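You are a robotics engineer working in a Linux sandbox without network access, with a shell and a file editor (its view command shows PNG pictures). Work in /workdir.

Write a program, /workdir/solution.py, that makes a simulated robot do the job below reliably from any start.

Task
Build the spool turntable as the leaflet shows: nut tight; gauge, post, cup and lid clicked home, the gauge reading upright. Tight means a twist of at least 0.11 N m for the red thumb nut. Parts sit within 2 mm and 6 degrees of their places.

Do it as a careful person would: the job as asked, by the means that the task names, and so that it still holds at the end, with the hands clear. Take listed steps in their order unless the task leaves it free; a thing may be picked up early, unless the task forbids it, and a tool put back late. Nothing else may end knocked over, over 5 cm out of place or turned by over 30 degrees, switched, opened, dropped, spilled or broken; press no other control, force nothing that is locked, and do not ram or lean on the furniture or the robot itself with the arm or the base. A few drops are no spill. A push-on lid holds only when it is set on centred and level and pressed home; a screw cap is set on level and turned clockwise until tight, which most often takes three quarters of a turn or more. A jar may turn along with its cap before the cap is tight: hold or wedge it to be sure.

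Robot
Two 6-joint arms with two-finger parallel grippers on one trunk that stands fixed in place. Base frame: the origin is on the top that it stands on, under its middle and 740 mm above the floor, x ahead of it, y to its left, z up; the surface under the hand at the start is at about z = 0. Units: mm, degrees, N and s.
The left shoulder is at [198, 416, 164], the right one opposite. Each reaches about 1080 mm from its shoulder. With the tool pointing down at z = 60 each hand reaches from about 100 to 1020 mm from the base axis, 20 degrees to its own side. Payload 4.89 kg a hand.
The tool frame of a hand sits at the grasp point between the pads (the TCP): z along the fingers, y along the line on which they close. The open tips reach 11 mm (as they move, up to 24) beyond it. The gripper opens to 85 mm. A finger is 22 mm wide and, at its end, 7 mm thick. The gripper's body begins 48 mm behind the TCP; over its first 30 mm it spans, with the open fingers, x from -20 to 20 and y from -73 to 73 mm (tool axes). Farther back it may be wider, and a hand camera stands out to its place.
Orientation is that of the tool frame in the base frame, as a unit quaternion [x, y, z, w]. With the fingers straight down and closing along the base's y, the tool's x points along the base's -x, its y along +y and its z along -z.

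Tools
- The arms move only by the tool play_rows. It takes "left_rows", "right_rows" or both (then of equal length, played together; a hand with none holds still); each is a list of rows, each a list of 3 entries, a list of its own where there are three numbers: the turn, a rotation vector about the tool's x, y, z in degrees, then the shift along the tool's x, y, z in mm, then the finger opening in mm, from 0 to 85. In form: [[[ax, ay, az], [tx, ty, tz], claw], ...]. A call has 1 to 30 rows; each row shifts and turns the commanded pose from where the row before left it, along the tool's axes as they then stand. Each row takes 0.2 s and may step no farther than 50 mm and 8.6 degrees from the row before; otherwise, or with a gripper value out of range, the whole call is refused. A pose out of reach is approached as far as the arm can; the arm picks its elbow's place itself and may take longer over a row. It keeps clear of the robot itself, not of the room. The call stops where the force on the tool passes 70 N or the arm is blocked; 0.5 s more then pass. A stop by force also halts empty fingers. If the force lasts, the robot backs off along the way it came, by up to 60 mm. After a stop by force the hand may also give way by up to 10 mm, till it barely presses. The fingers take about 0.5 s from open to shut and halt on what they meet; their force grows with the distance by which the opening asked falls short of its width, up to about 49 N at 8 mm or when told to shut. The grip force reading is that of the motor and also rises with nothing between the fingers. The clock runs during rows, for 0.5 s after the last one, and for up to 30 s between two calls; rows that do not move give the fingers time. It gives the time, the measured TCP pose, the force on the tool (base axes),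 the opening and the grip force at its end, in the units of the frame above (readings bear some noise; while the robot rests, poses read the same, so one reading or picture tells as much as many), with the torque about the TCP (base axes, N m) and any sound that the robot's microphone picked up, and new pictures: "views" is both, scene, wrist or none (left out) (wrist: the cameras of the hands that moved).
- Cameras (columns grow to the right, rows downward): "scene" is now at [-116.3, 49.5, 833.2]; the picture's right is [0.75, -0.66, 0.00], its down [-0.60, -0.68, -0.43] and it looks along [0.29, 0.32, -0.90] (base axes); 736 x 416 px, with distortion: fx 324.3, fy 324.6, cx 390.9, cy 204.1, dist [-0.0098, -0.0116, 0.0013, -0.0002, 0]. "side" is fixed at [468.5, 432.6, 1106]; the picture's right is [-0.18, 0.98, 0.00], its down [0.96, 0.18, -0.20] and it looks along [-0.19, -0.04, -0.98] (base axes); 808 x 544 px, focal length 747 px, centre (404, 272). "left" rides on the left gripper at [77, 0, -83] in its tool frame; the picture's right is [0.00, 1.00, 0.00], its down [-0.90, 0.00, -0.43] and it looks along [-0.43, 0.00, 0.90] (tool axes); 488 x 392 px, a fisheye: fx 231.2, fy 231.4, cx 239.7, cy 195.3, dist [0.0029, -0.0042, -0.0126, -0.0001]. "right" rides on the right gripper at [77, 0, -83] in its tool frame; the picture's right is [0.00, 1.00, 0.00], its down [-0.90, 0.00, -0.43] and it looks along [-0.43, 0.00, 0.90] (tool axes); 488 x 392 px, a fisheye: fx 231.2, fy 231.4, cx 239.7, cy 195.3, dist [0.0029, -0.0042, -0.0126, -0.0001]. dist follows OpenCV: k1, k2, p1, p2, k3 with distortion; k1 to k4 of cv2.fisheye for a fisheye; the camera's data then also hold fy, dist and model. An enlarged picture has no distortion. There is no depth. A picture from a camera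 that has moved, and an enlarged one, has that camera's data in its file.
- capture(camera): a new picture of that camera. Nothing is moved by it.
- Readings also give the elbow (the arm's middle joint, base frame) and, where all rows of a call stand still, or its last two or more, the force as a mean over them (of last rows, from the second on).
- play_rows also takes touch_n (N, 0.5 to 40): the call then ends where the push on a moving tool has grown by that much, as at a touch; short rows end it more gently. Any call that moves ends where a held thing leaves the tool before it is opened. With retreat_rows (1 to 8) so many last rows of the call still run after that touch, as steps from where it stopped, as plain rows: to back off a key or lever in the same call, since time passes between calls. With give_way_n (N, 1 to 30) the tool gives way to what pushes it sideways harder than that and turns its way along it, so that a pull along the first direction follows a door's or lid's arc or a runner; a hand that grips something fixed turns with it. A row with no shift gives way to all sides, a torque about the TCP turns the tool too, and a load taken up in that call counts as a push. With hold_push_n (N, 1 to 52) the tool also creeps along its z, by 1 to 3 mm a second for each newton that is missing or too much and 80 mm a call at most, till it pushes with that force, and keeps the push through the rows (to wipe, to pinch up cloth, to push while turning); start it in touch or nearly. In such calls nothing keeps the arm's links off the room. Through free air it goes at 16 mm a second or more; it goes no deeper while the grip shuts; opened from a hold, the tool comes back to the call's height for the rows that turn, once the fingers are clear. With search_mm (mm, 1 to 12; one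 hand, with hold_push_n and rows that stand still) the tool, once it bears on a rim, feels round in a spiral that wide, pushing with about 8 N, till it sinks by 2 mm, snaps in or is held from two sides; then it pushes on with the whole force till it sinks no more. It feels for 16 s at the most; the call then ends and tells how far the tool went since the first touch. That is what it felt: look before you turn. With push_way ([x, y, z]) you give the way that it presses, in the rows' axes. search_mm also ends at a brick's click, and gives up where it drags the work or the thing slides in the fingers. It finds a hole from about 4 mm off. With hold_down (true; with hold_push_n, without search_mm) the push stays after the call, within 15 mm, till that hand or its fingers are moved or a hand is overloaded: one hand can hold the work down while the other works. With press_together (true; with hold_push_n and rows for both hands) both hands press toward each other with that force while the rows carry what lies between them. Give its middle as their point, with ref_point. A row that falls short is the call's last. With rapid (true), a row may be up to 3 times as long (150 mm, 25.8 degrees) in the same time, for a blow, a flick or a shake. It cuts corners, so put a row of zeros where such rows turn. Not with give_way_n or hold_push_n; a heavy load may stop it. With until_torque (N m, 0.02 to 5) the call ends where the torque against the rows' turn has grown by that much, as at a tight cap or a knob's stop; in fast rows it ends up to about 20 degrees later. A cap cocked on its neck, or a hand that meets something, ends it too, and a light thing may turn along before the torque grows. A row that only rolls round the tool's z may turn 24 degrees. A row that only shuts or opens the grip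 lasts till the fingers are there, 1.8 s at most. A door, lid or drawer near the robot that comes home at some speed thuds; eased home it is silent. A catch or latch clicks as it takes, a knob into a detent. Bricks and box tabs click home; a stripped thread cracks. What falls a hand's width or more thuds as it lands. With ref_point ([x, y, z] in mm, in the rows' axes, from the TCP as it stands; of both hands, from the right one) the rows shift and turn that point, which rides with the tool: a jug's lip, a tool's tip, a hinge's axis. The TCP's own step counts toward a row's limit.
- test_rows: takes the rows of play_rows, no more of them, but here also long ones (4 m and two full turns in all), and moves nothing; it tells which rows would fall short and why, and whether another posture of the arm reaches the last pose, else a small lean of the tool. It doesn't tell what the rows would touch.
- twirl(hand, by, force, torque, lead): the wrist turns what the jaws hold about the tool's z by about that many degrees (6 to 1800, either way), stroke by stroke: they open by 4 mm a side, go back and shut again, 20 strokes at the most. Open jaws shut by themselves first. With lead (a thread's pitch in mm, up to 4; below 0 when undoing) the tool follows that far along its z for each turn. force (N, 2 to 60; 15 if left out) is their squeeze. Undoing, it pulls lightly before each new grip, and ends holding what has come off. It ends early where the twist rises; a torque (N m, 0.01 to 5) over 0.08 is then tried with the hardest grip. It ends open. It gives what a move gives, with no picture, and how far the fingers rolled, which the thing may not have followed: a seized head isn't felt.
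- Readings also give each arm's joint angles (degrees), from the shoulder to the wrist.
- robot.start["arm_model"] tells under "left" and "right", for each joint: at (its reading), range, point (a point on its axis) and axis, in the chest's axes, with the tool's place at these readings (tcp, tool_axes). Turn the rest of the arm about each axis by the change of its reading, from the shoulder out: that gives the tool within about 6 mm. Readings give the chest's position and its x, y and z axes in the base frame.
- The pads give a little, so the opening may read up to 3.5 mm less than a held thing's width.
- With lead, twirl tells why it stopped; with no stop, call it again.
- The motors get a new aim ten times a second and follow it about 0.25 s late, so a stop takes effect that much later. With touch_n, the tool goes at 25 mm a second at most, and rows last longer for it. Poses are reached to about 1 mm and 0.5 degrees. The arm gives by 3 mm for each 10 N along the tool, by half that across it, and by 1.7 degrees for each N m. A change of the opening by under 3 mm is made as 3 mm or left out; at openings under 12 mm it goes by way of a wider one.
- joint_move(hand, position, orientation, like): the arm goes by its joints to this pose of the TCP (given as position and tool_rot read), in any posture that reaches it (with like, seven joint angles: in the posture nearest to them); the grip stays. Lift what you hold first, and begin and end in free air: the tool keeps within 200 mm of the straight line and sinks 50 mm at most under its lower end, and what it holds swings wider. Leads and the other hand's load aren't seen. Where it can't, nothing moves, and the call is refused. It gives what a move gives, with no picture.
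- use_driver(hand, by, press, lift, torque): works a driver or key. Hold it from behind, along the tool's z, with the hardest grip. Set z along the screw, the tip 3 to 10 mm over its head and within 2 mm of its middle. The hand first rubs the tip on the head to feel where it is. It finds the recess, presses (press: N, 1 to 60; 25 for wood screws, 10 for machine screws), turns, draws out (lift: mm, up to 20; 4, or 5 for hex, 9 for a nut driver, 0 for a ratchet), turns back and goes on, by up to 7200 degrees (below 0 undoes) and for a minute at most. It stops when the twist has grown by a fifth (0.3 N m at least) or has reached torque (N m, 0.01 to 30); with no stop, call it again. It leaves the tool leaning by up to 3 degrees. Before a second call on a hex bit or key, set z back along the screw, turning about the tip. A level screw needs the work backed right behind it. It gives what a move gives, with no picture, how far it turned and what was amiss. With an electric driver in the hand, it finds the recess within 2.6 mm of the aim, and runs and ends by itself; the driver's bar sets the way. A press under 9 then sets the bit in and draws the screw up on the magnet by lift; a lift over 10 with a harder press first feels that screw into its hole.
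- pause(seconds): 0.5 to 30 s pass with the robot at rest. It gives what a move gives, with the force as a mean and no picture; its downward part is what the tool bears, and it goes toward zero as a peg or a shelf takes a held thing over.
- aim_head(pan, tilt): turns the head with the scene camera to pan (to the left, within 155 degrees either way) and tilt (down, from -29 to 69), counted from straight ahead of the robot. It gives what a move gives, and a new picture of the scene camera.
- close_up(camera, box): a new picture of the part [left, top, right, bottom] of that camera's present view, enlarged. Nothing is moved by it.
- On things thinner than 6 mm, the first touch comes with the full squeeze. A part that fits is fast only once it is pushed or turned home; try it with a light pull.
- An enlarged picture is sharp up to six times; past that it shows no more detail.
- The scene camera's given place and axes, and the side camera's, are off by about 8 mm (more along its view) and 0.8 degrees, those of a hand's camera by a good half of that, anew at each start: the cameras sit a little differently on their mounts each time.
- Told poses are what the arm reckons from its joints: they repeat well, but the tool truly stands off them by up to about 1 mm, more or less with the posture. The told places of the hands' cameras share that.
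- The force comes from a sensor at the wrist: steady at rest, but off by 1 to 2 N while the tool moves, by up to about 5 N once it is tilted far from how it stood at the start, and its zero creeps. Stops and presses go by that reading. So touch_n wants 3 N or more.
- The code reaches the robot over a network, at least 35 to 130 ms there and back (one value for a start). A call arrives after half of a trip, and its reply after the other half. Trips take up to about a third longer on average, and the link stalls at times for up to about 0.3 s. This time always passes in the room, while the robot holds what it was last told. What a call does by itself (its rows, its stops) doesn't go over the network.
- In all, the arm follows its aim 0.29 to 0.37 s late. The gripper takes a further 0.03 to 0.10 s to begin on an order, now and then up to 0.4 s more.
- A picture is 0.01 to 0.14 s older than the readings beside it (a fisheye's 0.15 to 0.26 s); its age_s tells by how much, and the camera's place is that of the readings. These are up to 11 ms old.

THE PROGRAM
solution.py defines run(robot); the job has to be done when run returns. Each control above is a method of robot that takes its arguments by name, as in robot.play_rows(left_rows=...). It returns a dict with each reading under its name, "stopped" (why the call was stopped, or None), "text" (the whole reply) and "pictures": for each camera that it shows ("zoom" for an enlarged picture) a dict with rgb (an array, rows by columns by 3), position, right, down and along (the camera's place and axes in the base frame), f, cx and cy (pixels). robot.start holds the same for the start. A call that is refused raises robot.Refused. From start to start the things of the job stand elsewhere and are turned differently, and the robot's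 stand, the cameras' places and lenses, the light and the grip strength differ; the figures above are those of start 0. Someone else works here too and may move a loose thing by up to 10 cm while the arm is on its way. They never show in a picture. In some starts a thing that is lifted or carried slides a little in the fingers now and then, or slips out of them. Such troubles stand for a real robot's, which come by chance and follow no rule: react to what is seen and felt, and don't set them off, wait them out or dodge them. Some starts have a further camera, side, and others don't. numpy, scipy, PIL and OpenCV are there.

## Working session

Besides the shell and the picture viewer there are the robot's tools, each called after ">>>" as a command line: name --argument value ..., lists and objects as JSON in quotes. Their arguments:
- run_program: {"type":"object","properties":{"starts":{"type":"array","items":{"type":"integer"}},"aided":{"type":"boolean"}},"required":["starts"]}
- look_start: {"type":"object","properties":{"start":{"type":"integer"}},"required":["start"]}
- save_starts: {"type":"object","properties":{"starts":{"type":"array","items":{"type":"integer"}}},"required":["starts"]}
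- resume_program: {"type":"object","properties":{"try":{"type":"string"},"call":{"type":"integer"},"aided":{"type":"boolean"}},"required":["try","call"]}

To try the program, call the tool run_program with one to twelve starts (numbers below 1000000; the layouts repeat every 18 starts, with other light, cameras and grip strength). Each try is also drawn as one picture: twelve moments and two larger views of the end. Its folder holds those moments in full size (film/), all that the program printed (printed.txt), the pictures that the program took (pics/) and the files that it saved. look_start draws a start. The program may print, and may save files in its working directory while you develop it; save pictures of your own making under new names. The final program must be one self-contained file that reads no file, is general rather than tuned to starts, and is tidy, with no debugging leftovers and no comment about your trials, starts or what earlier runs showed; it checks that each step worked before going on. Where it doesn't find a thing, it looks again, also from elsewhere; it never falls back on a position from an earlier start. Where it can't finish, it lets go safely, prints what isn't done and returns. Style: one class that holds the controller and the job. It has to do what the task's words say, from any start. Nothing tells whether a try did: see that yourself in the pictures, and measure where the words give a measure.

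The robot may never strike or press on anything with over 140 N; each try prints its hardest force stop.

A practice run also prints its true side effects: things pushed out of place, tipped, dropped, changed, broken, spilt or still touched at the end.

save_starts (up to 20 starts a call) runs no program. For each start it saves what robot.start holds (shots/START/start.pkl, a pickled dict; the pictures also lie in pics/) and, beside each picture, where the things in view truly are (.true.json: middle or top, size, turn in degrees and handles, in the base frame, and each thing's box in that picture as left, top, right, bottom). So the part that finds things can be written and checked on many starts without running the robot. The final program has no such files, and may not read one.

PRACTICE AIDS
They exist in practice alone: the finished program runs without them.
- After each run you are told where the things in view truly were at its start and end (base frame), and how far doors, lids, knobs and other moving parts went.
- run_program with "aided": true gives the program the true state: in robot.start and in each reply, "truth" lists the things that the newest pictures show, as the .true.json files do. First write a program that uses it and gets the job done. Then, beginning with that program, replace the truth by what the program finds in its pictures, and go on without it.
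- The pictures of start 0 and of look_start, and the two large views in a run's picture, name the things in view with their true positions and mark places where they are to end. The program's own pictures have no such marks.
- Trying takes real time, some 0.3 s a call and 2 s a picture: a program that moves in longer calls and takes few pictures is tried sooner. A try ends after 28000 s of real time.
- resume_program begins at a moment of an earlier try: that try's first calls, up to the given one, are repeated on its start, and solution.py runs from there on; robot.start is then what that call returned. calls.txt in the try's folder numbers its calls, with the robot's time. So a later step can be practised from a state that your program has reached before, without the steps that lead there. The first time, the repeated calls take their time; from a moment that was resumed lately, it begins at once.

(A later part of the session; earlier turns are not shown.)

```bash
cd /workdir/dev && cat p1_geometry.py
```

```text
"""Builds the spool turntable with both arms, guided by the two hand cameras.

Every thing is modelled as a few drums and slabs. The models are matched to the
edges in the pictures to find where things are, and the same models keep the
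hands clear of them. Lengths are in mm, angles in degrees, forces in N.
"""

from contextlib import suppress
from itertools import compress, islice, product, takewhile
from math import acos, asin, atan2, cos, degrees, hypot, radians, sin
from types import SimpleNamespace as Record

import cv2
import numpy as np
from scipy.spatial.transform import Rotation

UP = np.array([0.0, 0.0, 1.0])
ON_TABLE = np.eye(6)[[0, 1]]
ON_TABLE_TURNING = np.eye(6)[[0, 1, 5]]
IN_SPACE = np.eye(6)[[0, 1, 2]]
IN_SPACE_TURNING = np.eye(6)[[0, 1, 2, 5]]

# --------------------------------------------------------------------------- the kit


def drum(radius, bottom, top, bevel=0.0, bore=0.0, funnel=0.0, at=(0.0, 0.0)):
    """An upright cylinder with a bevelled top edge and, maybe, a funnelled bore."""
    return Record(radius=radius, bottom=bottom, top=top, bevel=bevel, bore=bore,
                  funnel=funnel, at=np.array(at, float))


def slab(length, width, bottom, top, corner=0.0):
    """A plate with rounded corners, centred on the thing's origin."""
    return Record(half=np.array([length, width]) / 2, bottom=bottom, top=top, corner=corner)


def shape(colour, drums=(), plate=None, grip=None, repeat=0):
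    """grip: width between the fingers, and their lowest height over the thing's foot.
    repeat: the turn after which it looks the same again; 0 for a round thing."""
    reach = np.linalg.norm(plate.half) if plate and not drums else max(
        [np.linalg.norm(d.at) + d.radius for d in drums] + [max(plate.half) if plate else 0])
    top = max([d.top for d in drums] + [plate.top if plate else 0])
    return Record(colour=colour, drums=drums, plate=plate, grip=grip, repeat=repeat,
                  reach=reach, top=top, span=hypot(reach, max(top, 0.7 * reach if plate else 0)))


MIDDLE, STUD, GAUGE_RING, SOCKET = (0.0, 0.0), (-25.0, 0.0), (76.0, -36.0), (80.0, 41.5)
POD_RINGS = [(-91.0, -50.0), (-91.0, 50.0)]
BASE_CORNERS = [(110, 70), (-110, 70), (-110, -70), (110, -70)]
POCKETS = [(36 * cos(radians(a)), 36 * sin(radians(a))) for a in range(0, 360, 60)]
TRAY_SEATS = list(product((-46.0, 0.0, 46.0), (-23.0, 23.0)))

SHAPES = {
    "leaflet": shape("grey", plate=slab(297, 420, -150, 0), repeat=360),
    "base": shape("grey", [drum(5, 12, 51.2, 1, at=STUD), drum(3, 51.2, 62, 1.2, at=STUD),
                           drum(24.4, 12, 19.2, 0, 21.25, 1.2, GAUGE_RING),
                           drum(12, 12, 30, 0, 8.2, 1.2, SOCKET)]
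                  + [drum(16.6, 12, 24, 0, 13.35, 1.2, at) for at in POD_RINGS],
                  slab(220, 140, 0, 12, 10), (10, 36), 360),
    "tray": shape("grey", [drum(10, 5, 9, at=at) for at in TRAY_SEATS],
                  slab(140, 90, 0, 5, 6), repeat=180),
    "spool": shape("grey", [drum(50, 41, 44, 0, 26, 2), drum(46.5, 3, 41), drum(50, 0, 3)],
                   grip=(26, 18)),
    "platter": shape("blue", [drum(54.7, 0, 5), drum(25.4, 5, 19, 2, 5.2)], grip=(50.8, 6.5)),
    "race": shape("grey", [drum(50, 0, 3), drum(15, 3, 14, 0, 5.2)], grip=(30, 4.5)),
    "cage": shape("orange", [drum(50, 0, 6), drum(20, 6, 14.5, 0, 15.4)]
                  + [drum(0, 6, 6, 0, 8.3, at=at) for at in POCKETS], grip=(40, 7.3), repeat=60),
    "gauge": shape("grey", [drum(21, 0, 17.2, 1)], slab(30, 20, 17.2, 17.2), (42, 8.7), 360),
    "pod": shape("grey", [drum(13, 35, 40, 1.2), drum(12.95, 5, 35), drum(13, 1.2, 5), drum(11.8, 0, 1.2)],
                 grip=(26, 19)),
    "cup": shape("yellow", [drum(15, 0, 21.3, 0, 11.3, 1.1)], grip=(30, 4)),
    "lid": shape("teal", [drum(15, 0, 14, 1)], grip=(30, 3)),
    "felt": shape("pink", [drum(11, 0, 18, 1)], grip=(22, 9.7)),
    "nut": shape("red", [drum(10.9, 0, 13, 0, 3), drum(0, 13, 13, 0, 4)], grip=(22, 2.5)),
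    "post": shape("grey", [drum(8, 0, 38), drum(5, 38, 47, 1.2)], grip=(16, 21)),
    "stud": shape("grey", [drum(5, 12, 62)], grip=(10, 36)),
    "column": shape("grey", [drum(75, 0, 30), drum(66, 30, 220)]),
    "mast": shape("grey", [drum(46, 0, 115), drum(36, 90, 115, at=(42, 0)),
                           drum(30, 115, 300, at=(-10, 0))]),
    "ball": shape("grey", [drum(7, 2, 16, 3)], grip=(16, 5)),
}
DISCS = ("race", "cage", "platter", "spool")
REVERSIBLE = ("pod", "felt", "spool")
TELLTALES = {"gauge": (6.0, 17.2), "lid": (11.3, 0.0), "nut": (5.1, 0.0)}
BALL_RADIUS = 8.0
SPOOL_WALL = 36.8
FELT_PINCH = 19.5
LEAFLET_SLOPE = 62.0
NUT_HOME, NUT_TORQUE, THREAD_PITCH = 51.2, 0.18, 1.0


def fitting(kind, hand, support, site, entry, seat, clicks=False):
    """A step of the leaflet: a part goes to a site on its support. Its foot begins to
    engage at the height `entry` over the table and comes to rest at `seat`."""
    where = np.add(SUPPORTS[support], site)
    hover = max(entry, 63 if tuple(where) == STUD else 0) + 9
    return Record(kind=kind, hand=hand, support=support, site=site, where=where, hover=hover,
                  entry=entry, seat=seat, clicks=clicks)


SUPPORTS = {"base": MIDDLE, "race": STUD, "cage": STUD, "platter": STUD, "post": SOCKET, "cup": SOCKET}
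STEPS = [
    *(fitting("pod", "left", "base", site, 24, 12) for site in POD_RINGS),
    fitting("gauge", "right", "base", GAUGE_RING, 19.2, 12, clicks=True),
    fitting("race", "left", "base", STUD, 51.2, 12),
    fitting("cage", "left", "race", MIDDLE, 26, 15),
    *(fitting("ball", "left", "cage", site, 21, 15) for site in POCKETS),
    fitting("platter", "right", "base", STUD, 51.2, 31),
    fitting("nut", "right", "base", STUD, 62, 57),
    fitting("post", "right", "base", SOCKET, 30, 12, clicks=True),
    fitting("cup", "right", "post", MIDDLE, 59, 50, clicks=True),
    fitting("felt", "right", "cup", MIDDLE, 71.3, 63.3),
    fitting("lid", "right", "cup", MIDDLE, 81.3, 71.3, clicks=True),
    fitting("spool", "right", "platter", MIDDLE, 50, 36),
]


def run_of(steps):
    """The first steps, as far as one hand does them."""
    return list(takewhile(lambda step: step.hand == steps[0].hand, steps))


# Colours as log(red / green), log(blue / green) and log(green), less those of the mat.
COLOURS = [
    ("mat", (0, 0, -0.1)), ("grey", (0.24, 0.11, 0.42)), ("grey", (0.23, 0.16, -0.7)),
    ("orange", (0.82, -0.45, -0.26)), ("blue", (-0.22, 0.65, -0.26)),
    ("pink", (0.62, 0.25, -0.04)), ("red", (1.05, 0.05, -0.5)), ("yellow", (0.42, -0.9, 0.15)),
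    ("teal", (-0.55, 0.12, 0.1)), ("green", (-0.6, -0.6, -0.5)),
]

# --------------------------------------------------------------------------- the robot

SIDES = {"left": 1.0, "right": -1.0}
CAMERA_AT = np.array([77.0, 0.0, -83.0])
CAMERA_AXES = Rotation.from_euler("xyz", [-25.52, 0, 90], degrees=True).as_matrix()
HAND_BODY = np.array(
    [(x, y, z) for x, z in ((0, -48), *product((-21, 21), (-48, -64, -80))) for y in range(-74, 75, 16)]
    + [(radius * cos(a), radius * sin(a), z) for a in np.arange(14) * np.pi / 7
       for radius, z in ((46, -92), (46, -112), (46, -150), (65, -210), (65, -300))]
    + [CAMERA_AT + corner for corner in product((-22, -7, 7, 22), (-22, -7, 7, 22), (-22, 22))])
MAST = np.array([-160.0, 0.0, 250.0])
PITCHES = (0, -10, -20, 10, -30, -40)
STEEP_PITCHES = range(-60, 31, 5)
APPROACH, RELEASE = 12.0, 7.0
FIXTURES = [("column", (60, 420, 0)), ("column", (60, -420, 0)), ("mast", (0, 0, 0))]


def turn(vector):
    """The rotation matrix of a rotation vector in degrees."""
    return cv2.Rodrigues(np.radians(np.asarray(vector, float)))[0]


def turn_between(first, second):
    """The rotation vector from one orientation to another, in the axes of the first."""
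    return Rotation.from_matrix(first.T @ second).as_rotvec(degrees=True)


def wrap(angle, period=360):
    return (angle + period / 2) % period - period / 2


def heading(rot):
    """The turn of a thing about the vertical."""
    return degrees(atan2(-rot[0, 1], rot[1, 1]))


def tilt_of(rot):
    """How far a thing is from upright."""
    return degrees(acos(np.clip(rot[2, 2], -1, 1)))


def stance(yaw, pitch=0.0):
    """The tool pointing down with its camera on the -x side, tipped by pitch (below 0:
    toward the camera's side) and then turned by yaw."""
    return turn([0, 0, yaw]) @ turn([0, 180 - pitch, 0])


def pitch_of(rot):
    return degrees(asin(np.clip(-rot[2, 0], -1, 1)))


def tip_length(opening):
    """How far the fingertips reach beyond the TCP."""
    return float(np.interp(opening, [0, 16, 30, 42, 50, 70, 85],
                           [24.3, 24.4, 23.7, 22.4, 21.0, 16.4, 11.2]))


def hand_points(opening):
    """Points on the outside of the fingers, the gripper and its camera, in tool axes."""
    inner, tip = opening / 2, tip_length(opening)
    points = []
    for back, thick in ((0, 7.3), (8, 7.3), (17, 8), (27, 15), (37, 24), (50, 34)):
        points += [(x, side * y, tip - back) for x in (-11, -5.5, 0, 5.5, 11)
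                   for y in (inner, inner + thick) for side in (-1, 1)]
    points += [(x, side * (inner + y), tip - back) for x in (-18, 18) for side in (-1, 1)
               for back, y in ((48, 6), (48, 18), (60, 0), (60, 14), (60, 28))]
    return np.vstack([points, HAND_BODY])


def grip_pose(part, yaw, pitch):
    """The tool's pose when it grips a standing part at this yaw and pitch."""
    width, low = part.shape.grip
    rot, side = stance(yaw, pitch), 1 if pitch > 0 else -1
    inset = 11 * cos(radians(pitch)) * (1 - abs(pitch) / 55)
    if part.kind == "ball":
        inset, low = 6 - abs(pitch) / 7, low if part.on else low / 2
    corner = part.pos + low * UP + turn([0, 0, yaw]) @ (-side * inset, 0, 0)
    aside = SPOOL_WALL if part.kind == "spool" else 0.0
    return corner - rot @ (11 * side, aside, tip_length(width)), rot


def rescue_grips(part):
    """The tool poses that grip a part however it lies, with the fingers closing level."""
    axis, tilt = part.rot[:, 2], tilt_of(part.rot)
    toward = degrees(atan2(axis[1], axis[0]))
    yaws = (toward, toward + 180) if 6 < tilt < 170 else range(0, 360, 30)
    if tilt < (65 if part.kind in DISCS else 40):
        lean = Rotation.align_vectors([axis], [UP])[0].as_matrix()
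        for yaw, pitch, higher in product(yaws, (20, *PITCHES), (0, 2)):
            pos, rot = grip_pose(thing(part.kind, higher * UP), yaw, pitch)
            yield part.pos + lean @ pos, lean @ rot
    elif part.kind not in DISCS:
        for yaw, pitch, depth in product(yaws, STEEP_PITCHES, (10, 7, 5.5, 4.5)):
            inside = depth / (cos(radians(pitch)) + abs(sin(radians(pitch))))
            rot = stance(yaw, pitch)
            point = np.sign(pitch) * (11 - inside), 0, tip_length(part.shape.grip[0]) - inside
            yield middle_of(part) - rot @ point, rot


def grip_on(hand, part, pos, rot):
    """How a part lies in a hand that is at this pose."""
    return Record(hand=hand, part=part, pos=(part.pos - pos) @ rot, rot=rot.T @ part.rot,
                  origin=part.pos.copy(), score=None)


def resting_pitch(grip):
    """The tool's pitch at which a held part is best stood on the table, and how poorly."""
    part = grip.part
    body = skin(part.shape) @ grip.rot.T + grip.pos
    fingers = hand_points(part.shape.grip[0] + RELEASE)
    options = []
    for pitch in STEEP_PITCHES:
        rot = stance(0, pitch)
        drop = max(0.0, (body @ rot[2]).min() - (fingers @ rot[2]).min())
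        lean = 0.0 if part.kind == "ball" else unsteadiness(part, rot @ grip.rot)
        options.append((lean + drop / 8 + abs(pitch) / 400, pitch))
    return min(options)[::-1]


def off_line(point, first, second):
    """The distance of a point from the line between two others."""
    way = second - first
    along = min(1.0, max(0.0, (point - first) @ way / (way @ way)))
    return float(np.linalg.norm(point - first - along * way))


def wrist_roll(hand, pos, rot):
    """The last joint's angle at this tool pose; None if the arm can't take the pose
    with its elbow up and clear of the robot."""
    side, along = SIDES[hand], rot[:, 2]
    foot = np.array([60.0, 420.0 * side, 0.0])
    hub = foot + 164 * UP
    wrist = pos - 242 * along - hub
    out = hypot(wrist[0], wrist[1])
    if out < 150:
        return None
    swing = atan2(wrist[1], wrist[0]) + side * asin(134 / out)
    ahead = np.array([cos(swing), sin(swing), 0])
    aside = side * np.array([sin(swing), -cos(swing), 0])
    if abs(swing) > radians(167) or abs(along @ aside) > 0.82:
        return None
    link = ahead * -(along @ UP) + UP * (along @ ahead)
    link /= np.linalg.norm(link)
    span = wrist - 100 * link - 134 * aside
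    bend = (span @ span - 425 ** 2 - 392 ** 2) / (2 * 425 * 392)
    if not cos(radians(157.5)) < bend < cos(radians(10)):
        return None
    lean = atan2(span @ ahead, span[2]) - atan2(392 * sin(acos(bend)), 425 + 392 * bend)
    elbow = hub + 425 * (sin(lean) * ahead + cos(lean) * UP)
    shoulder, upper_end = hub + 138 * aside, elbow + 138 * aside
    camera, body = pos + rot @ CAMERA_AT, pos - 90 * along
    other = foot * [1, -1, 1]
    roll = degrees(atan2(np.cross(link, rot[:, 0]) @ along, -link @ rot[:, 0]))
    margins = [
        168 - abs(roll),
        hub[2] + span[2] - 135,
        off_line(camera, foot, hub) - 105,
        min(off_line(camera, hub, shoulder), off_line(camera, shoulder, upper_end)) - 114,
        off_line(camera, elbow, hub + span) - 112,
        min(off_line(body, hub, shoulder), off_line(body, shoulder, upper_end)) - 146,
        off_line(MAST, shoulder, upper_end) - 228,
        hypot(*(upper_end - MAST)[:2]) - 185,
        off_line(camera, other, other + 200 * UP) - 108,
        min(off_line(body + k * rot[:, 1], other, other + 200 * UP) - least
            for k, least in ((-50, 128), (0, 133), (50, 128))),
    ]
    return roll if min(margins) > 0 else None


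def well_in_reach(hand, pos, rot, spare=8.0):
    """Whether the arm can take this pose and those a little to each side of it."""
    return all(wrist_roll(hand, pos + spare * np.array(way), rot) is not None
               for way in ((1, 0, 0), (-1, 0, 0), (0, 1, 0), (0, -1, 0)))


def in_reach(step, pos, rot, spare=8.0):
    """Whether a step's hand gets to its site while the base stands at this pose."""
    part = thing(step.kind, pos + rot @ (*step.where, step.seat))
    yaws = range(0, 360, 30)
    if step.kind == "nut":
        return sum(well_in_reach(step.hand, *grip_pose(part, yaw, 0), spare) for yaw in yaws) > 10
    return any(well_in_reach(step.hand, *grip_pose(part, yaw, pitch), spare)
               for pitch in PITCHES for yaw in yaws)


# --------------------------------------------------------------------------- solids


def thing(kind, pos, rot=None):
    """A thing of the kit at a place; `on` is the thing that carries it, if any."""
    return Record(kind=kind, shape=SHAPES[kind], pos=np.array(pos, float),
                  rot=np.eye(3) if rot is None else rot, on=None, marks=None)
< truncated lines 324-385 >
.../ step)), endpoint=False)
    c, s = np.cos(angle), np.sin(angle)
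    return np.c_[at[0] + radius * c, at[1] + radius * s, 0 * c + height], np.c_[-s, c, 0 * c]


def skin(form):
    """Points on the underside and round the rims of a round part, in its own axes."""
    widest = max(form.drums, key=lambda d: d.radius)
    rims = [(radius, 0) for radius in np.arange(widest.radius, 0, -9)]
    rims += [(d.radius, d.top) for d in form.drums if d.radius]
    return np.vstack([ring(MIDDLE, radius, height, 8)[0] for radius, height in rims])


def line(first, second, step):
    """Points along a straight edge, short of its ends, with their tangents."""
    first, second = np.array(first, float), np.array(second, float)
    length = np.linalg.norm(second - first)
    count = max(1, int(length / step))
    points = first + (np.arange(count)[:, None] + 0.5) / count * (second - first)
    return points, np.tile((second - first) / length, (count, 1))


def edges(item, eye, step):
    """Points and tangents of the rims and outlines that a thing may show to an eye."""
    if item.marks is not None:
        return item.marks[0] @ item.rot.T + item.pos, item.marks[1] @ item.rot.T
    eye = (eye - item.pos) @ item.rot
    found = []
    if item.kind == "ball":
        points, tangents = ring((0, 0), BALL_RADIUS, 0, step / 2)
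        facing = Rotation.align_vectors([eye - BALL_RADIUS * UP], [UP])[0]
        found.append((facing.apply(points) + BALL_RADIUS * UP, facing.apply(tangents)))
    for d in item.shape.drums if item.kind != "ball" else ():
        rims = {(d.radius - d.bevel, d.top), (d.radius, d.top - d.bevel), (d.radius, d.bottom),
                (d.bore + d.funnel, d.top), (d.bore, d.top - d.funnel)}
        found += [ring(d.at, radius, height, step) for radius, height in sorted(rims) if radius]
        way = eye[:2] - d.at
        if d.top - d.bottom > 4 and np.linalg.norm(way) > d.radius + 1:
            for sign in (-1, 1):
                angle = atan2(way[1], way[0]) + sign * acos(d.radius / np.linalg.norm(way))
                x, y = d.at + d.radius * np.array([cos(angle), sin(angle)])
                found.append(line((x, y, d.bottom), (x, y, d.top - d.bevel), step / 2))
    plate = item.shape.plate
    if plate:
        for axis, sign in product((0, 1), (-1, 1)):
            ends = np.zeros((2, 3))
            ends[:, axis] = sign * plate.half[axis]
            ends[:, 1 - axis] = np.array([-1, 1]) * (plate.half[1 - axis] - plate.corner)
            side_seen = plate.bottom == 0 and sign * eye[axis] > plate.half[axis]
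            found.append(line(*(ends + (0 if side_seen else plate.top) * UP), step))
    points, tangents = (np.vstack(each) for each in zip(*found))
    return points @ item.rot.T + item.pos, tangents @ item.rot.T


def behind_box(points, eye, low, high):
    """Which points an upright box hides from an eye."""
    way = eye - points + 1e-9
    first, second = (np.array(low) - points) / way, (np.array(high) - points) / way
    enter, leave = np.minimum(first, second).max(1), np.maximum(first, second).min(1)
    return np.maximum(enter, 0) < np.minimum(leave, 1)


def behind(item, points, eye):
    """Which points a thing hides from an eye."""
    points, eye = (points - item.pos) @ item.rot, (eye - item.pos) @ item.rot
    way = eye - points + 1e-9
    hidden = np.zeros(len(points), bool)
    for d in item.shape.drums:
        if d.radius and item.kind != "ball":
            ends = (np.array([[d.bottom + 0.1], [d.top - d.bevel - 0.1]]) - points[:, 2]) / way[:, 2]
            enter, leave = np.maximum(ends.min(0), 0), np.minimum(ends.max(0), 1)
            start, run = points[:, :2] - d.at, way[:, :2]
            closest = np.clip(-(start * run).sum(1) / (run * run).sum(1), enter, leave)
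            near, far = (np.linalg.norm(start + t[:, None] * run, axis=1) for t in (closest, leave))
            hidden |= (enter < leave) & (near < d.radius - 0.1) & (far > d.bore + d.funnel)
    plate = item.shape.plate
    if plate and plate.top > plate.bottom:
        hidden |= behind_box(points, eye, (*(1 - plate.half), plate.bottom),
                             (*(plate.half - 1), plate.top - 0.5))
    return hidden


def behind_hand(view, points):
    """Which points the hand hides from its own camera."""
    points, eye = (points - view.pos) @ view.rot, (view.eye - view.pos) @ view.rot
    inner, tip = view.opening / 2, tip_length(view.opening)
    hidden = behind_box(points, eye, (-40, -75, -200), (28, 75, -42))
    for flip in ([1, 1, 1], [1, -1, 1]):
        for low, high in (((-12, inner - 1, -48), (12, inner + 9, tip + 1)),
                          ((-15, inner - 1, -48), (15, inner + 26, tip - 22)),
                          ((-20, 3, -60), (20, inner + 45, tip - 40))):
            hidden |= behind_box(points * flip, eye * flip, low, high)
    return hidden


# --------------------------------------------------------------------------- pictures


def mount_view(view, mount):
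    """Places a view's camera, given its mount's offset (shift, then turn) on the hand."""
    view.eye = view.pos + view.rot @ (CAMERA_AT + mount[:3])
    view.axes = view.rot @ CAMERA_AXES @ turn(mount[3:])


def project(view, points):
    """The pixels of points in a view."""
    local = (points - view.eye) @ view.axes
    if view.dist is None:
        return local[..., :2] / np.maximum(local[..., 2:], 1) * view.focal + view.centre
    aside = np.maximum(np.linalg.norm(local[..., :2], axis=-1, keepdims=True), 1e-9)
    angle = np.minimum(np.arctan2(aside, local[..., 2:]), 1.5)
    bent = angle * np.polyval([*view.dist[::-1], 1], angle ** 2)
    return local[..., :2] / aside * bent * view.focal + view.centre


def in_picture(view, pixels, border=3):
    height, width = view.rgb.shape[:2]
    return ((pixels > border) & (pixels < [width - 1 - border, height - 1 - border])).all(-1)


def sample(image, pixels, interpolation=cv2.INTER_LINEAR):
    """An image's values at a grid of pixels; 0 outside."""
    return np.concatenate([cv2.remap(image, pixels[k:k + 30000].astype(np.float32), None, interpolation)
                           for k in range(0, len(pixels), 30000)])


def edge_field(view):
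    """For each pixel: how clearly an edge runs there, and its doubled direction."""
    if view.field is None:
        dx, dy = (cv2.Sobel(view.soft, -1, *order) / 8 for order in ((1, 0), (0, 1)))
        xx, yy, xy = (dx * dx).sum(2), (dy * dy).sum(2), (dx * dy).sum(2)
        view.noise = float(np.sqrt(np.percentile(xx + yy, 30))) + 0.003
        view.field = np.dstack([xx - yy, 2 * xy]) / (xx + yy + (5 * view.noise) ** 2)[..., None]
    return view.field


def sharpness(view, item):
    """To how many pixels the edges of a thing can be matched."""
    return max(0.8, 0.2 * view.focal[0] / np.linalg.norm(item.pos - view.eye))


def edge_agreement(view, pixels, normals, blur):
    """How well each row of pixels lies on edges with these normals: 0 by chance, 1 at best."""
    field = sample(cv2.GaussianBlur(edge_field(view), (0, 0), blur), pixels)
    doubled = np.c_[normals[:, 0] ** 2 - normals[:, 1] ** 2, 2 * normals.prod(1)]
    return field.reshape(len(pixels), -1) @ doubled.astype(np.float32).ravel() / len(normals)


def nearest_edges(view, pixels, normals, span):
    """The offsets along the normals to the strongest edges nearby, and which were found."""
    edge_field(view)
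    offsets = np.arange(-span - 1, span + 1.01, 0.5)
    across = pixels[:, None] + normals[:, None] * offsets[:, None]
    along = normals[:, None, ::-1] * [-1, 1]
    profile = sum(sample(view.soft, across + k * along, cv2.INTER_CUBIC) for k in (-1.2, 0, 1.2)) / 3
    slope = np.linalg.norm(profile[:, 2:] - profile[:, :-2], axis=2)
    peak = np.clip(slope.argmax(1), 1, slope.shape[1] - 2)
    before, at, after = (slope[np.arange(len(peak)), peak + k] for k in (-1, 0, 1))
    exact = offsets[peak + 1] + 0.25 * (before - after) / np.minimum(before - 2 * at + after, -1e-6)
    return exact, (at >= before) & (at >= after) & (at > 3 * view.noise)


def robust_step(slopes, misses, scale, stiffness):
    """The change of the unknowns that best removes the misses, with outliers played down."""
    step = np.zeros(slopes.shape[1])
    for _ in range(6):
        weighted = slopes.T / (1 + ((misses - slopes @ step) / scale) ** 2)
        step = np.linalg.solve(weighted @ slopes + np.diag(stiffness), weighted @ misses)
    return step


def figures_on_top(view, gauge):
    """How far the ink on the gauge's display lies toward its upper edge, where the bold
    figures are: below 0 if the gauge is in truth turned by half a turn."""
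    x, y = np.meshgrid(np.arange(-14, 14.1, 0.25), np.arange(-9, 9.1, 0.25))
    face = np.dstack([x, y, 0 * x + gauge.shape.top]) @ gauge.rot.T + gauge.pos
    shade = np.log(sample(view.soft[..., 1], project(view, face)) + 1)
    ink = cv2.morphologyEx(shade, cv2.MORPH_BLACKHAT, np.ones((13, 13)))
    return float((ink * y).sum() / (ink.sum() + 1e-9))


def telltale(view, part):
    """The evidence that a part is this way round: one of its faces has print or a rim on
    a certain ring, while the other is plain there."""
    radius, height = TELLTALES[part.kind]
    points = ring(MIDDLE, radius, height, 0.5)[0] @ part.rot.T + part.pos
    toward = (view.eye - part.pos) @ part.rot[:, 2] / np.linalg.norm(view.eye - part.pos)
    edginess = np.linalg.norm(sample(edge_field(view), project(view, points)[None]), axis=2).mean()
    return (edginess - 0.2) * max(0.0, (toward if height else -toward) - 0.25)


def marks_on(view, part):
    """Points and tangents, in a part's axes, of the sharp edges that an enlarged picture
    shows on it. They tell a slide in the fingers better than the model's edges do."""
    field = edge_field(view)
    dx, dy = (np.int16(cv2.Sobel(view.soft, -1, *order) * 8 / view.noise) for order in ((1, 0), (0, 1)))
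    pixels = np.argwhere(cv2.Canny(dx, dy, 500, 900, L2gradient=True))[:, ::-1]
    pixels = pixels[::len(pixels) // 2500 + 1]
    rays = np.c_[(pixels - view.centre) / view.focal, np.ones(len(pixels))] @ view.axes.T
    depths = (middle_of(part) - view.eye) @ view.axes[:, 2] + np.linspace(-1, 1, 160) * part.shape.span
    spots = view.eye + rays[:, None] * depths[:, None]
    if part.kind == "ball":
        hits = np.linalg.norm(spots - part.pos - BALL_RADIUS * part.rot[:, 2], axis=2) < BALL_RADIUS + 0.3
    else:
        hits = gaps(part, spots) < 0.5
    points = spots[np.arange(len(spots)), hits.argmax(1)]
    doubled = field[pixels[:, 1], pixels[:, 0]]
    angles = np.arctan2(doubled[:, 1], doubled[:, 0]) / 2
    tangents = np.c_[-np.sin(angles), np.cos(angles)] @ view.axes[:, :2].T
    kept = hits.any(1) & ~behind_hand(view, points)
    return (points[kept] - part.pos) @ part.rot, tangents[kept] @ part.rot


def shine(view, middles):
    """How much a ball at each of these middles would outshine its surroundings, its rim and
    its darkest spot: a mirror ball shows the bright room, ringed by what it lies on."""
    rays = middles - view.eye
    first = np.cross(rays, view.axes[:, 1])
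    frames = np.stack([first, np.cross(rays, first)], 1)
    frames /= np.linalg.norm(frames, axis=2, keepdims=True)
    step, radii = (1.0, (7.5, 10.5)) if view.dist is None else (2.0, (10.5,))
    disc = np.vstack([ring(MIDDLE, radius, 0, step)[0] for radius in np.arange(4, 0, -step)])
    inner, *rings = (sample(view.soft.min(2) ** 2, project(view, middles[:, None] + points[:, :2] @ frames))
                     for points in (disc, *(ring(MIDDLE, radius, 0, 2 * step)[0] for radius in radii)))
    dark, bright = np.percentile(inner, (3, 98), axis=1)
    return bright / (np.max([dark, *(np.percentile(each, 80, axis=1) for each in rings)], axis=0) + 1)


def gleams(view, ball):
    """Whether an enlarged picture shows a ball at its place."""
    return shine(view, ball.pos[None] + BALL_RADIUS * UP)[0] > 1.58


def colour_mask(view, colour):
    """1 at the pixels that are nearer to this colour than to any other known one."""
    if view.colours is None:
        red, green, blue = cv2.split(np.log(view.soft ** 2 + 4))
        tint = np.dstack([red - green, blue - green, green])
        mat = (tint[..., 0] < -0.08) & (tint[..., 1] < 0.02) & (tint[..., :2].sum(2) < -0.2)
        tint -= np.median(tint[mat], axis=0) if mat.mean() > 0.02 else (-0.23, -0.14, 4.9)
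        view.colours = np.argmin([(((tint - known) * (1, 1, 0.25)) ** 2).sum(2)
                                  for _, known in COLOURS], axis=0)
    return np.array([name == colour for name, _ in COLOURS], np.float32)[view.colours]


def likely_places(view, kind, around, reach):
    """Things of a kind wherever the mat round a point shows a patch of their colour and
    size, each with how well the patch suits."""
    form = SHAPES[kind]
    cell, border = (4.0, 12.0) if form.reach > 30 else (1.5, 6.0)
    face = form.plate if form.reach > 60 else max(form.drums, key=lambda d: d.radius)
    steps = np.arange(-reach - form.reach, reach + form.reach, cell)
    ground = np.dstack([*np.meshgrid(around[0] + steps, around[1] + steps),
                        np.full((len(steps),) * 2, face.top)])
    pixels = project(view, ground)
    coloured, mat = (sample(colour_mask(view, name), pixels) for name in (form.colour, "mat"))
    size = int((1.3 * form.reach + border) / cell)
    offsets = np.dstack(np.meshgrid(*[np.arange(-size, size + 1) * cell] * 2))
    yaws = range(-40, 41, 5) if kind == "leaflet" else range(-180, 0, 9) if form.reach > 60 else [0]
    scores = []
    for yaw in yaws:
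        local = offsets @ turn([0, 0, yaw])[:2, :2]
        if kind == "leaflet":
            outside = np.maximum(-local[..., 0], np.abs(local[..., 1]) - face.half[1])
            outside[local[..., 0] > 20] = np.inf
        elif face is form.plate:
            outside = (np.abs(local) - face.half).max(2)
        else:
            outside = np.linalg.norm(local, axis=2) - face.radius
            outside[outside < face.bore - face.radius] = np.inf
        inside, rim = outside < 0, (outside > 1) & (outside < 1 + border)
        scores.append(np.prod([cv2.filter2D(image, -1, mask / mask.sum(), borderType=cv2.BORDER_CONSTANT)
                               for image, mask in ((coloured, inside), (mat, rim))], axis=0))
    best, found = np.max(scores, axis=0), []
    while len(found) < 8 and best.max() > 0.25:
        row, column = np.unravel_index(best.argmax(), best.shape)
        item = thing(kind, [*ground[row, column, :2], 0],
                     turn([0, 0, yaws[np.argmax([score[row, column] for score in scores])]]))
        if kind == "leaflet":
            item.rot = item.rot @ turn([0, -LEAFLET_SLOPE, 0])
            item.pos += face.half[0] * item.rot[:, 0]
        found.append((float(best[row, column]), item))
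        cv2.circle(best, (int(column), int(row)), int(max(form.reach, 20) / cell), 0, -1)
    return found
```

```bash
cd /workdir/dev && cat p2_core.py
```

```text
# --------------------------------------------------------------------------- the job

TALLEST = 70.0
CLEARANCE, LOAD_CLEARANCE, DOUBTFUL_CLEARANCE = 7.0, 11.0, 22.0
ATTEMPTS = 10
STANDBY = {"left": ((250.0, 820.0, 280.0), 65.0), "right": ((330.0, 60.0, 280.0), 45.0)}
PARKING = {"left": ((-333.0, 695.0, 330.0), 145.0), "right": ((360.0, -230.0, 330.0), 20.0)}

TABLE_MIDDLE = (300, 440)
KIT_BORDER = -120
FREE_PLACES = list(product(range(100, 461, 20), range(-40, 861, 20)))
LOOKOUTS = {
    "left": [(130, 760, 30), (390, 720, 0), (380, 450, 0), (480, 820, 20), (250, 850, 90)],
    "right": [(380, 130, 0), (130, 130, 0), (320, 290, 50), (480, 60, 30), (250, 60, 90)],
}
CALIBRATION_VIEWS = [(0, 0, 150), (0, -30, 80), (75, 0, 70), (40, 22, 90), (-40, 22, 90), (-75, 0, 70)]
KIT = ("leaflet base tray spool platter race cage gauge pod pod cup lid felt nut post").split()


class TurntableBuilder:
    """Looks, moves and builds. A move that goes wrong raises RuntimeError; a thing, a view
    or a way that can't be found raises LookupError."""

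    def __init__(self, robot):
        self.robot = robot
        self.troubles = (RuntimeError, LookupError, robot.Refused)
        self.state = robot.start
        self.lens = {hand: robot.start["pictures"][hand] for hand in SIDES}
        self.mount = {hand: np.zeros(6) for hand in SIDES}
        self.table = {hand: 0.0 for hand in SIDES}
        self.opening = {hand: 85.0 for hand in SIDES}
        self.aim = {hand: self.pose(hand) for hand in SIDES}
        self.things = [thing(*each) for each in FIXTURES]
        self.walls = np.array([610.0, 1020.0])
        self.steps = [Record(**vars(step), part=None) for step in STEPS]
        self.tried = []
        self.held = None
        self.clicked = False

    # ----------------------------------------------------------------------- moving

    def call(self, name, **arguments):
        self.state = getattr(self.robot, name)(**arguments)
        sounds = self.state["text"].partition("heard:")[2]
        self.clicked |= "snap" in sounds or "click" in sounds
        return self.state

    def pose(self, hand):
        """The tool's measured place, with heights counted from the table, and its axes."""
        return (np.array(self.state[hand + "_position"]) - self.table[hand] * UP,
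                Rotation.from_quat(self.state[hand + "_tool_rot"]).as_matrix())

    def rows(self, hand, path):
        """The rows that lead from the commanded pose through a list of poses."""
        poses = [self.aim[hand]] + path
        return [[turn_between(rot, next_rot).tolist(), ((next_pos - pos) @ rot).tolist(),
                 float(self.opening[hand])]
                for (pos, rot), (next_pos, next_rot) in zip(poses, poses[1:])]

    def play(self, hand, path, pace=40.0, rest=0, **options):
        """Moves through the poses at up to `pace` a row, then stands for `rest` rows.
        Returns why the robot stopped early, if it did."""
        poses, steps = [self.aim[hand]] + list(path), []
        for (pos, rot), (next_pos, next_rot) in zip(poses, poses[1:]):
            spin = turn_between(rot, next_rot)
            count = int(max(np.linalg.norm(next_pos - pos) / pace, np.linalg.norm(spin) / 8)) + 1
            steps += [(pos + (next_pos - pos) * k / count, rot @ turn(spin * k / count))
                      for k in range(1, count + 1)]
        steps += [poses[-1]] * rest
        for first in range(0, len(steps), 30):
            part = steps[first:first + 30]
            reply = self.call("play_rows", **{hand + "_rows": self.rows(hand, part)}, **options)
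            self.aim[hand] = self.pose(hand) if reply["stopped"] else part[-1]
            if self.held and "left the tool" in (reply["stopped"] or ""):
                raise RuntimeError(f"the {self.let_go().kind} slipped out of the fingers")
            if reply["stopped"]:
                return reply["stopped"]
        return None

    def glide(self, hand, path, pace=40.0):
        """Moves through free air and makes sure that the hand arrives."""
        goal_pos, goal_rot = path[-1]
        for _ in range(3):
            stopped = self.play(hand, path, pace, rest=3)
            if stopped and "left the tool" not in stopped:
                raise RuntimeError(f"the {hand} hand was stopped: {stopped}")
            pos, rot = self.pose(hand)
            if (np.linalg.norm(pos - goal_pos) < 1.5
                    and np.linalg.norm(turn_between(rot, goal_rot)) < 0.9):
                return
            self.aim[hand] = pos, rot
            if (np.linalg.norm(self.state[hand + "_ft_force"]) > 10
                    or len(path) > 1 and np.linalg.norm(pos - goal_pos) > 25):
                break
            path = path[-1:]
        raise RuntimeError(f"the {hand} hand fell short")

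    def set_fingers(self, hand, opening):
        self.opening[hand] = float(np.clip(opening, 0, 85))
        self.play(hand, [], rest=3)
        return self.state[hand + "_width"]

    def follow_hand(self):
        """Puts the held part where the hand has it now, and returns it."""
        pos, rot = self.pose(self.held.hand)
        part = self.held.part
        part.pos, part.rot = pos + rot @ self.held.pos, rot @ self.held.rot
        return part

    def let_go(self):
        """Counts the part as no longer held, and returns it."""
        part = self.follow_hand()
        part.marks = self.held = None
        return part

    def room(self, points, ignore=()):
        """The distances of points from the table, the walls and all things, up to 40."""
        nearest = np.minimum(points[..., 2], 40)
        nearest = np.minimum(nearest, (self.walls - points[..., :2]).min(-1))
        for item in self.things:
            near = np.linalg.norm(points[..., :2] - item.pos[:2], axis=-1) < item.shape.span + 40
            if near.any() and not any(item is other for other in ignore):
                nearest[near] = np.minimum(nearest[near], gaps(item, points[near]))
        return nearest

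    def carried_points(self, hand):
        """Points on the hand and on what it holds, in tool axes."""
        points = [hand_points(self.opening[hand])] if not self.held else []
        points.append(hand_points(self.state[hand + "_width"]))
        if self.held and self.held.hand == hand:
            points.append(skin(self.held.part.shape) @ self.held.rot.T + self.held.pos)
        return np.vstack(points)

    def routes(self, hand, pos, rot, lowest, clearance):
        """Ways to a pose that keep low but clear of all things, the best ones first."""
        start, start_rot = self.aim[hand]
        way = pos - start
        aside = np.cross(UP, way) / max(hypot(way[0], way[1]), 60)
        homeward = ((400, 420 * SIDES[hand], 0) - start - way / 2) * [1, 1, 0]
        homeward /= np.linalg.norm(homeward) + 1
        bows = sorted([(bow, side * bow * aside) for bow in (15, 30, 50, 80, 130, 220) for side in (1, -1)]
                      + [(bow, bow * homeward) for bow in (0, 50, 100, 200)], key=lambda each: each[0])
        yaw, swing = heading(start_rot), wrap(heading(rot) - heading(start_rot))
        pitch, tipping = pitch_of(start_rot), pitch_of(rot) - pitch_of(start_rot)
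        points, ignore = self.carried_points(hand), [self.held.part] if self.held else []
        ends = [self.room(points @ axes.T + place + clearance * UP, ignore).min() - 0.5
                for place, axes in (self.aim[hand], (pos, rot))]
        found = []
        for detour, swing in ((0, swing), (300, swing - np.copysign(360, swing))):
            for bow, bulge in bows:
                found.sort(key=lambda each: each[0])
                while found and found[0][0] <= detour + bow:
                    yield found.pop(0)[1]
                count = min(26, 2 + int(np.linalg.norm(way) / 12 + bow / 8 + abs(swing) / 12))
                shares = np.linspace(0, 1, count + 1)[:, None]
                places = start + way * shares + bulge * 4 * shares * (1 - shares)
                places[:, 2] = floor = max(lowest, min(start[2], pos[2]))
                axes = [stance(yaw + swing * t, pitch + tipping * t) for t in shares[:, 0]]
                swept = np.array([points @ each.T for each in axes])
                needs = np.min([np.minimum(clearance, least + np.linalg.norm((places - end)[:, :2], axis=1) / 5)
                                for least, end in zip(ends, (start, pos))], axis=0)
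                low = np.ones(count + 1, bool)
                while low.any() and places[:, 2].max() < floor + 150:
                    low[low] = self.room(swept[low] + places[low, None], ignore).min(1) < needs[low]
                    places[low, 2] += 4
                heights = np.r_[start[2], places[:, 2], pos[2]]
                places[:, 2] = np.max([heights[:-2], heights[1:-1], heights[2:]], axis=0)
                path = list(zip(places, axes))
                rolls = [wrist_roll(hand, *pose) for pose in path[1:]]
                if not low.any() and None not in rolls and np.abs(np.diff(rolls)).max() < 90:
                    found.append((detour + bow + (12 if self.held else 5) * (places[:, 2].mean() - floor), path))
        yield from (path for _, path in sorted(found, key=lambda each: each[0]))

    def can_follow(self, hand, path):
        return "fall short" not in self.robot.test_rows(**{hand + "_rows": self.rows(hand, path)})["text"]

    def travel(self, hand, pos, rot, opening=None, lowest=0.0, clearance=CLEARANCE):
        """Takes the hand to a pose by a way that is in reach and clear of all things."""
        if opening is not None:
            self.opening[hand] = float(opening)
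        self.tried.append((hand, pos, rot, 20))
        for path in islice(self.routes(hand, pos, rot, lowest, clearance), 12):
            path.append((pos, rot))
            if self.can_follow(hand, path):
                self.glide(hand, path, 16.0 if self.held else 45.0)
                self.tried.pop()
                return
        raise LookupError(f"no clear way for the {hand} hand")

    def misgiving(self, hand, pos, rot):
        """How much poses like this one have failed during the present step."""
        return sum(weight for other, place, axes, weight in self.tried
                   if hand == other and hypot(*(pos - place)[:2]) < 60 and np.trace(rot.T @ axes) > 2.9)

    def park(self, hand):
        if np.linalg.norm(self.aim[hand][0] - PARKING[hand][0]) > 5:
            for place, yaw in (STANDBY[hand], PARKING[hand]):
                self.travel(hand, np.array(place), stance(yaw), lowest=TALLEST + 60)

    def bring_in(self, hand):
        """Gets the other arm out of the way and this one over the work."""
        self.park("right" if hand == "left" else "left")
        if np.linalg.norm(self.aim[hand][0] - PARKING[hand][0]) < 5:
            self.travel(hand, np.array(STANDBY[hand][0]), stance(STANDBY[hand][1]))

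    # ----------------------------------------------------------------------- seeing

    def look(self, hand, at=None, radius=0.0):
        """A picture of the hand's camera; enlarged round a point if one is given."""
        pos, rot = self.pose(hand)
        lens = self.lens[hand]
        view = Record(hand=hand, pos=pos, rot=rot, opening=self.state[hand + "_width"],
                      focal=np.array([lens["f"], lens["fy"]]), dist=lens["dist"],
                      centre=np.array([lens["cx"], lens["cy"]]), field=None, colours=None)
        mount_view(view, self.mount[hand])
        if at is None:
            picture = self.robot.capture(camera=hand)["pictures"][hand]
        else:
            size = np.array(lens["rgb"].shape[1::-1])
            half = int(np.clip(1.1 * lens["f"] * radius / np.linalg.norm(at - view.eye), 44, 150))
            middle = np.clip(project(view, at), half, size - half).astype(int)
            box = [*(middle - half).tolist(), *(middle + half).tolist()]
            picture = self.robot.close_up(camera=hand, box=box)["pictures"]["zoom"]
            view.focal, view.dist = np.array([picture["f"]] * 2), None
            view.centre = np.array([picture["cx"], picture["cy"]])
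        axes = np.array([picture[name] for name in ("right", "down", "along")]).T
        view.rot = Rotation.from_matrix(axes @ CAMERA_AXES.T).as_matrix()
        view.rgb = np.asarray(picture["rgb"])
        view.soft = np.sqrt(cv2.GaussianBlur(view.rgb.astype(np.float32), (0, 0), 0.8) + 4)
        mount_view(view, self.mount[hand])
        if self.held and self.held.hand == hand:
            self.held.part.pos = pos + view.rot @ self.held.pos
            self.held.part.rot = view.rot @ self.held.rot
        return view

    def in_sight(self, view, points, subjects):
        """Which points are in the picture and hidden by nothing that is known."""
        seen = in_picture(view, project(view, points)) & ~behind_hand(view, points)
        others = [item for item in self.things if not any(item is each for each in subjects)]
        for item in [each for each in subjects if each.marks is None] + others:
            seen &= ~behind(item, points, view.eye)
        return seen

    def outline(self, view, subjects, ways):
        """The subjects' visible edge points, their pixels and normals, and how the pixels
        move as the subjects move in each of the ways (a shift and a turn each)."""
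        step = (12 if view.dist is None else 4) * np.linalg.norm(subjects[0].pos - view.eye) / view.focal[0]
        points, tangents = (np.vstack(each) for each in
                            zip(*(edges(item, view.eye, step) for item in subjects)))
        seen = self.in_sight(view, points, subjects)
        points, tangents = points[seen], tangents[seen]
        pixels = project(view, points)
        along = project(view, points + 0.1 * tangents) - pixels
        normals = along[:, ::-1] * [-1, 1] / (np.linalg.norm(along, axis=1, keepdims=True) + 1e-9)
        moves = [way[:3] + np.cross(np.radians(way[3:]), points - subjects[0].pos) for way in ways]
        slopes = np.dstack([10 * (project(view, points + 0.1 * move) - pixels) for move in moves])
        return points, pixels, normals, slopes

    def agreement(self, view, subjects):
        """How well the subjects' edges lie on the picture's: 0 by chance, 1 at best."""
        points, pixels, normals, _ = self.outline(view, subjects, ON_TABLE)
        if len(points) < 12:
            return 0.0
        return float(edge_agreement(view, pixels[None], normals, sharpness(view, subjects[0]))[0])

    def match(self, views, subjects, ways, spans):
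        """Moves the subjects together, in the given ways and by up to their spans, to
        where their edges lie on the pictures'. Returns how well they then agree."""
        spans, budget = np.array(spans, float), 6000 if len(ways) < 5 else 600

        def outlines():
            found = [(view, *self.outline(view, subjects, ways)) for view in views]
            return [each for each in found if len(each[1]) >= 12]

        def apply(amounts):
            change = amounts @ ways
            move_together(subjects, change[:3], turn(change[3:]))

        fine, blur = max(sharpness(view, subjects[0]) for view in views), np.inf
        while blur > fine and (shown := outlines()):
            rates = np.sqrt((np.vstack([each[4] for each in shown]) ** 2).sum(1).mean(0))
            blur = max(fine, min(0.6 * blur, (np.prod(2 * spans * rates) / budget) ** (1 / len(ways))))
            counts = np.minimum(np.ceil(spans * rates / blur), 60).astype(int)
            grid = np.stack(np.meshgrid(*(np.arange(-n, n + 1) * span / n for n, span
                                          in zip(counts, spans))), -1).reshape(-1, len(ways))
            scores = 0
            for view, points, pixels, normals, slopes in shown:
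                few = slice(None, None, len(points) * len(shown) // 160 + 1)
                shifted = pixels[few] + (slopes[few] @ grid.T.astype(np.float32)).transpose(2, 0, 1)
                scores = scores + edge_agreement(view, shifted, normals[few], blur)
            apply(grid[scores.argmax()])
            spans = np.minimum(spans, (2.5 if len(ways) < 5 else 1.2) * blur / rates)
        for span in (2.5 * fine, 2 * fine, 1.6 * fine):
            equations = []
            for view, points, pixels, normals, slopes in outlines():
                misses, found = nearest_edges(view, pixels, normals, span)
                equations.append(np.c_[np.einsum("ni,nik->nk", normals, slopes), misses][found])
                view.seen = (points[found], (pixels + normals * misses[:, None])[found], normals[found])
            if equations:
                equations = np.vstack(equations)
                apply(robust_step(equations[:, :-1], equations[:, -1], 0.6 * fine, 0.2 * rates ** 2))
        return float(np.mean([self.agreement(view, subjects) for view in views]))

    def colour_share(self, view, subjects):
        """The share of the first subject's upper faces that shows its own colour."""
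        item = subjects[0]
        if item.shape.drums and item.kind not in ("base", "tray"):
            points = np.vstack([ring(d.at, radius, d.top + 0.2, 3)[0] for d in item.shape.drums
                                for radius in np.arange(d.radius - 2, d.bore + 1, -2.5)])
        else:
            plate = item.shape.plate
            spread = np.array(list(product(np.linspace(-0.9, 0.9, 12), repeat=2)))
            points = np.c_[spread * plate.half, np.full(len(spread), plate.top + 0.2)]
        points = points @ item.rot.T + item.pos
        points = points[self.in_sight(view, points, subjects)]
        if len(points) < 5:
            return 0.0
        return float(sample(colour_mask(view, item.shape.colour), project(view, points)[None]).mean())

    def group(self, carrier):
        """A thing and all that it carries."""
        return [carrier] + [item for item in self.things if item.on is carrier]
```

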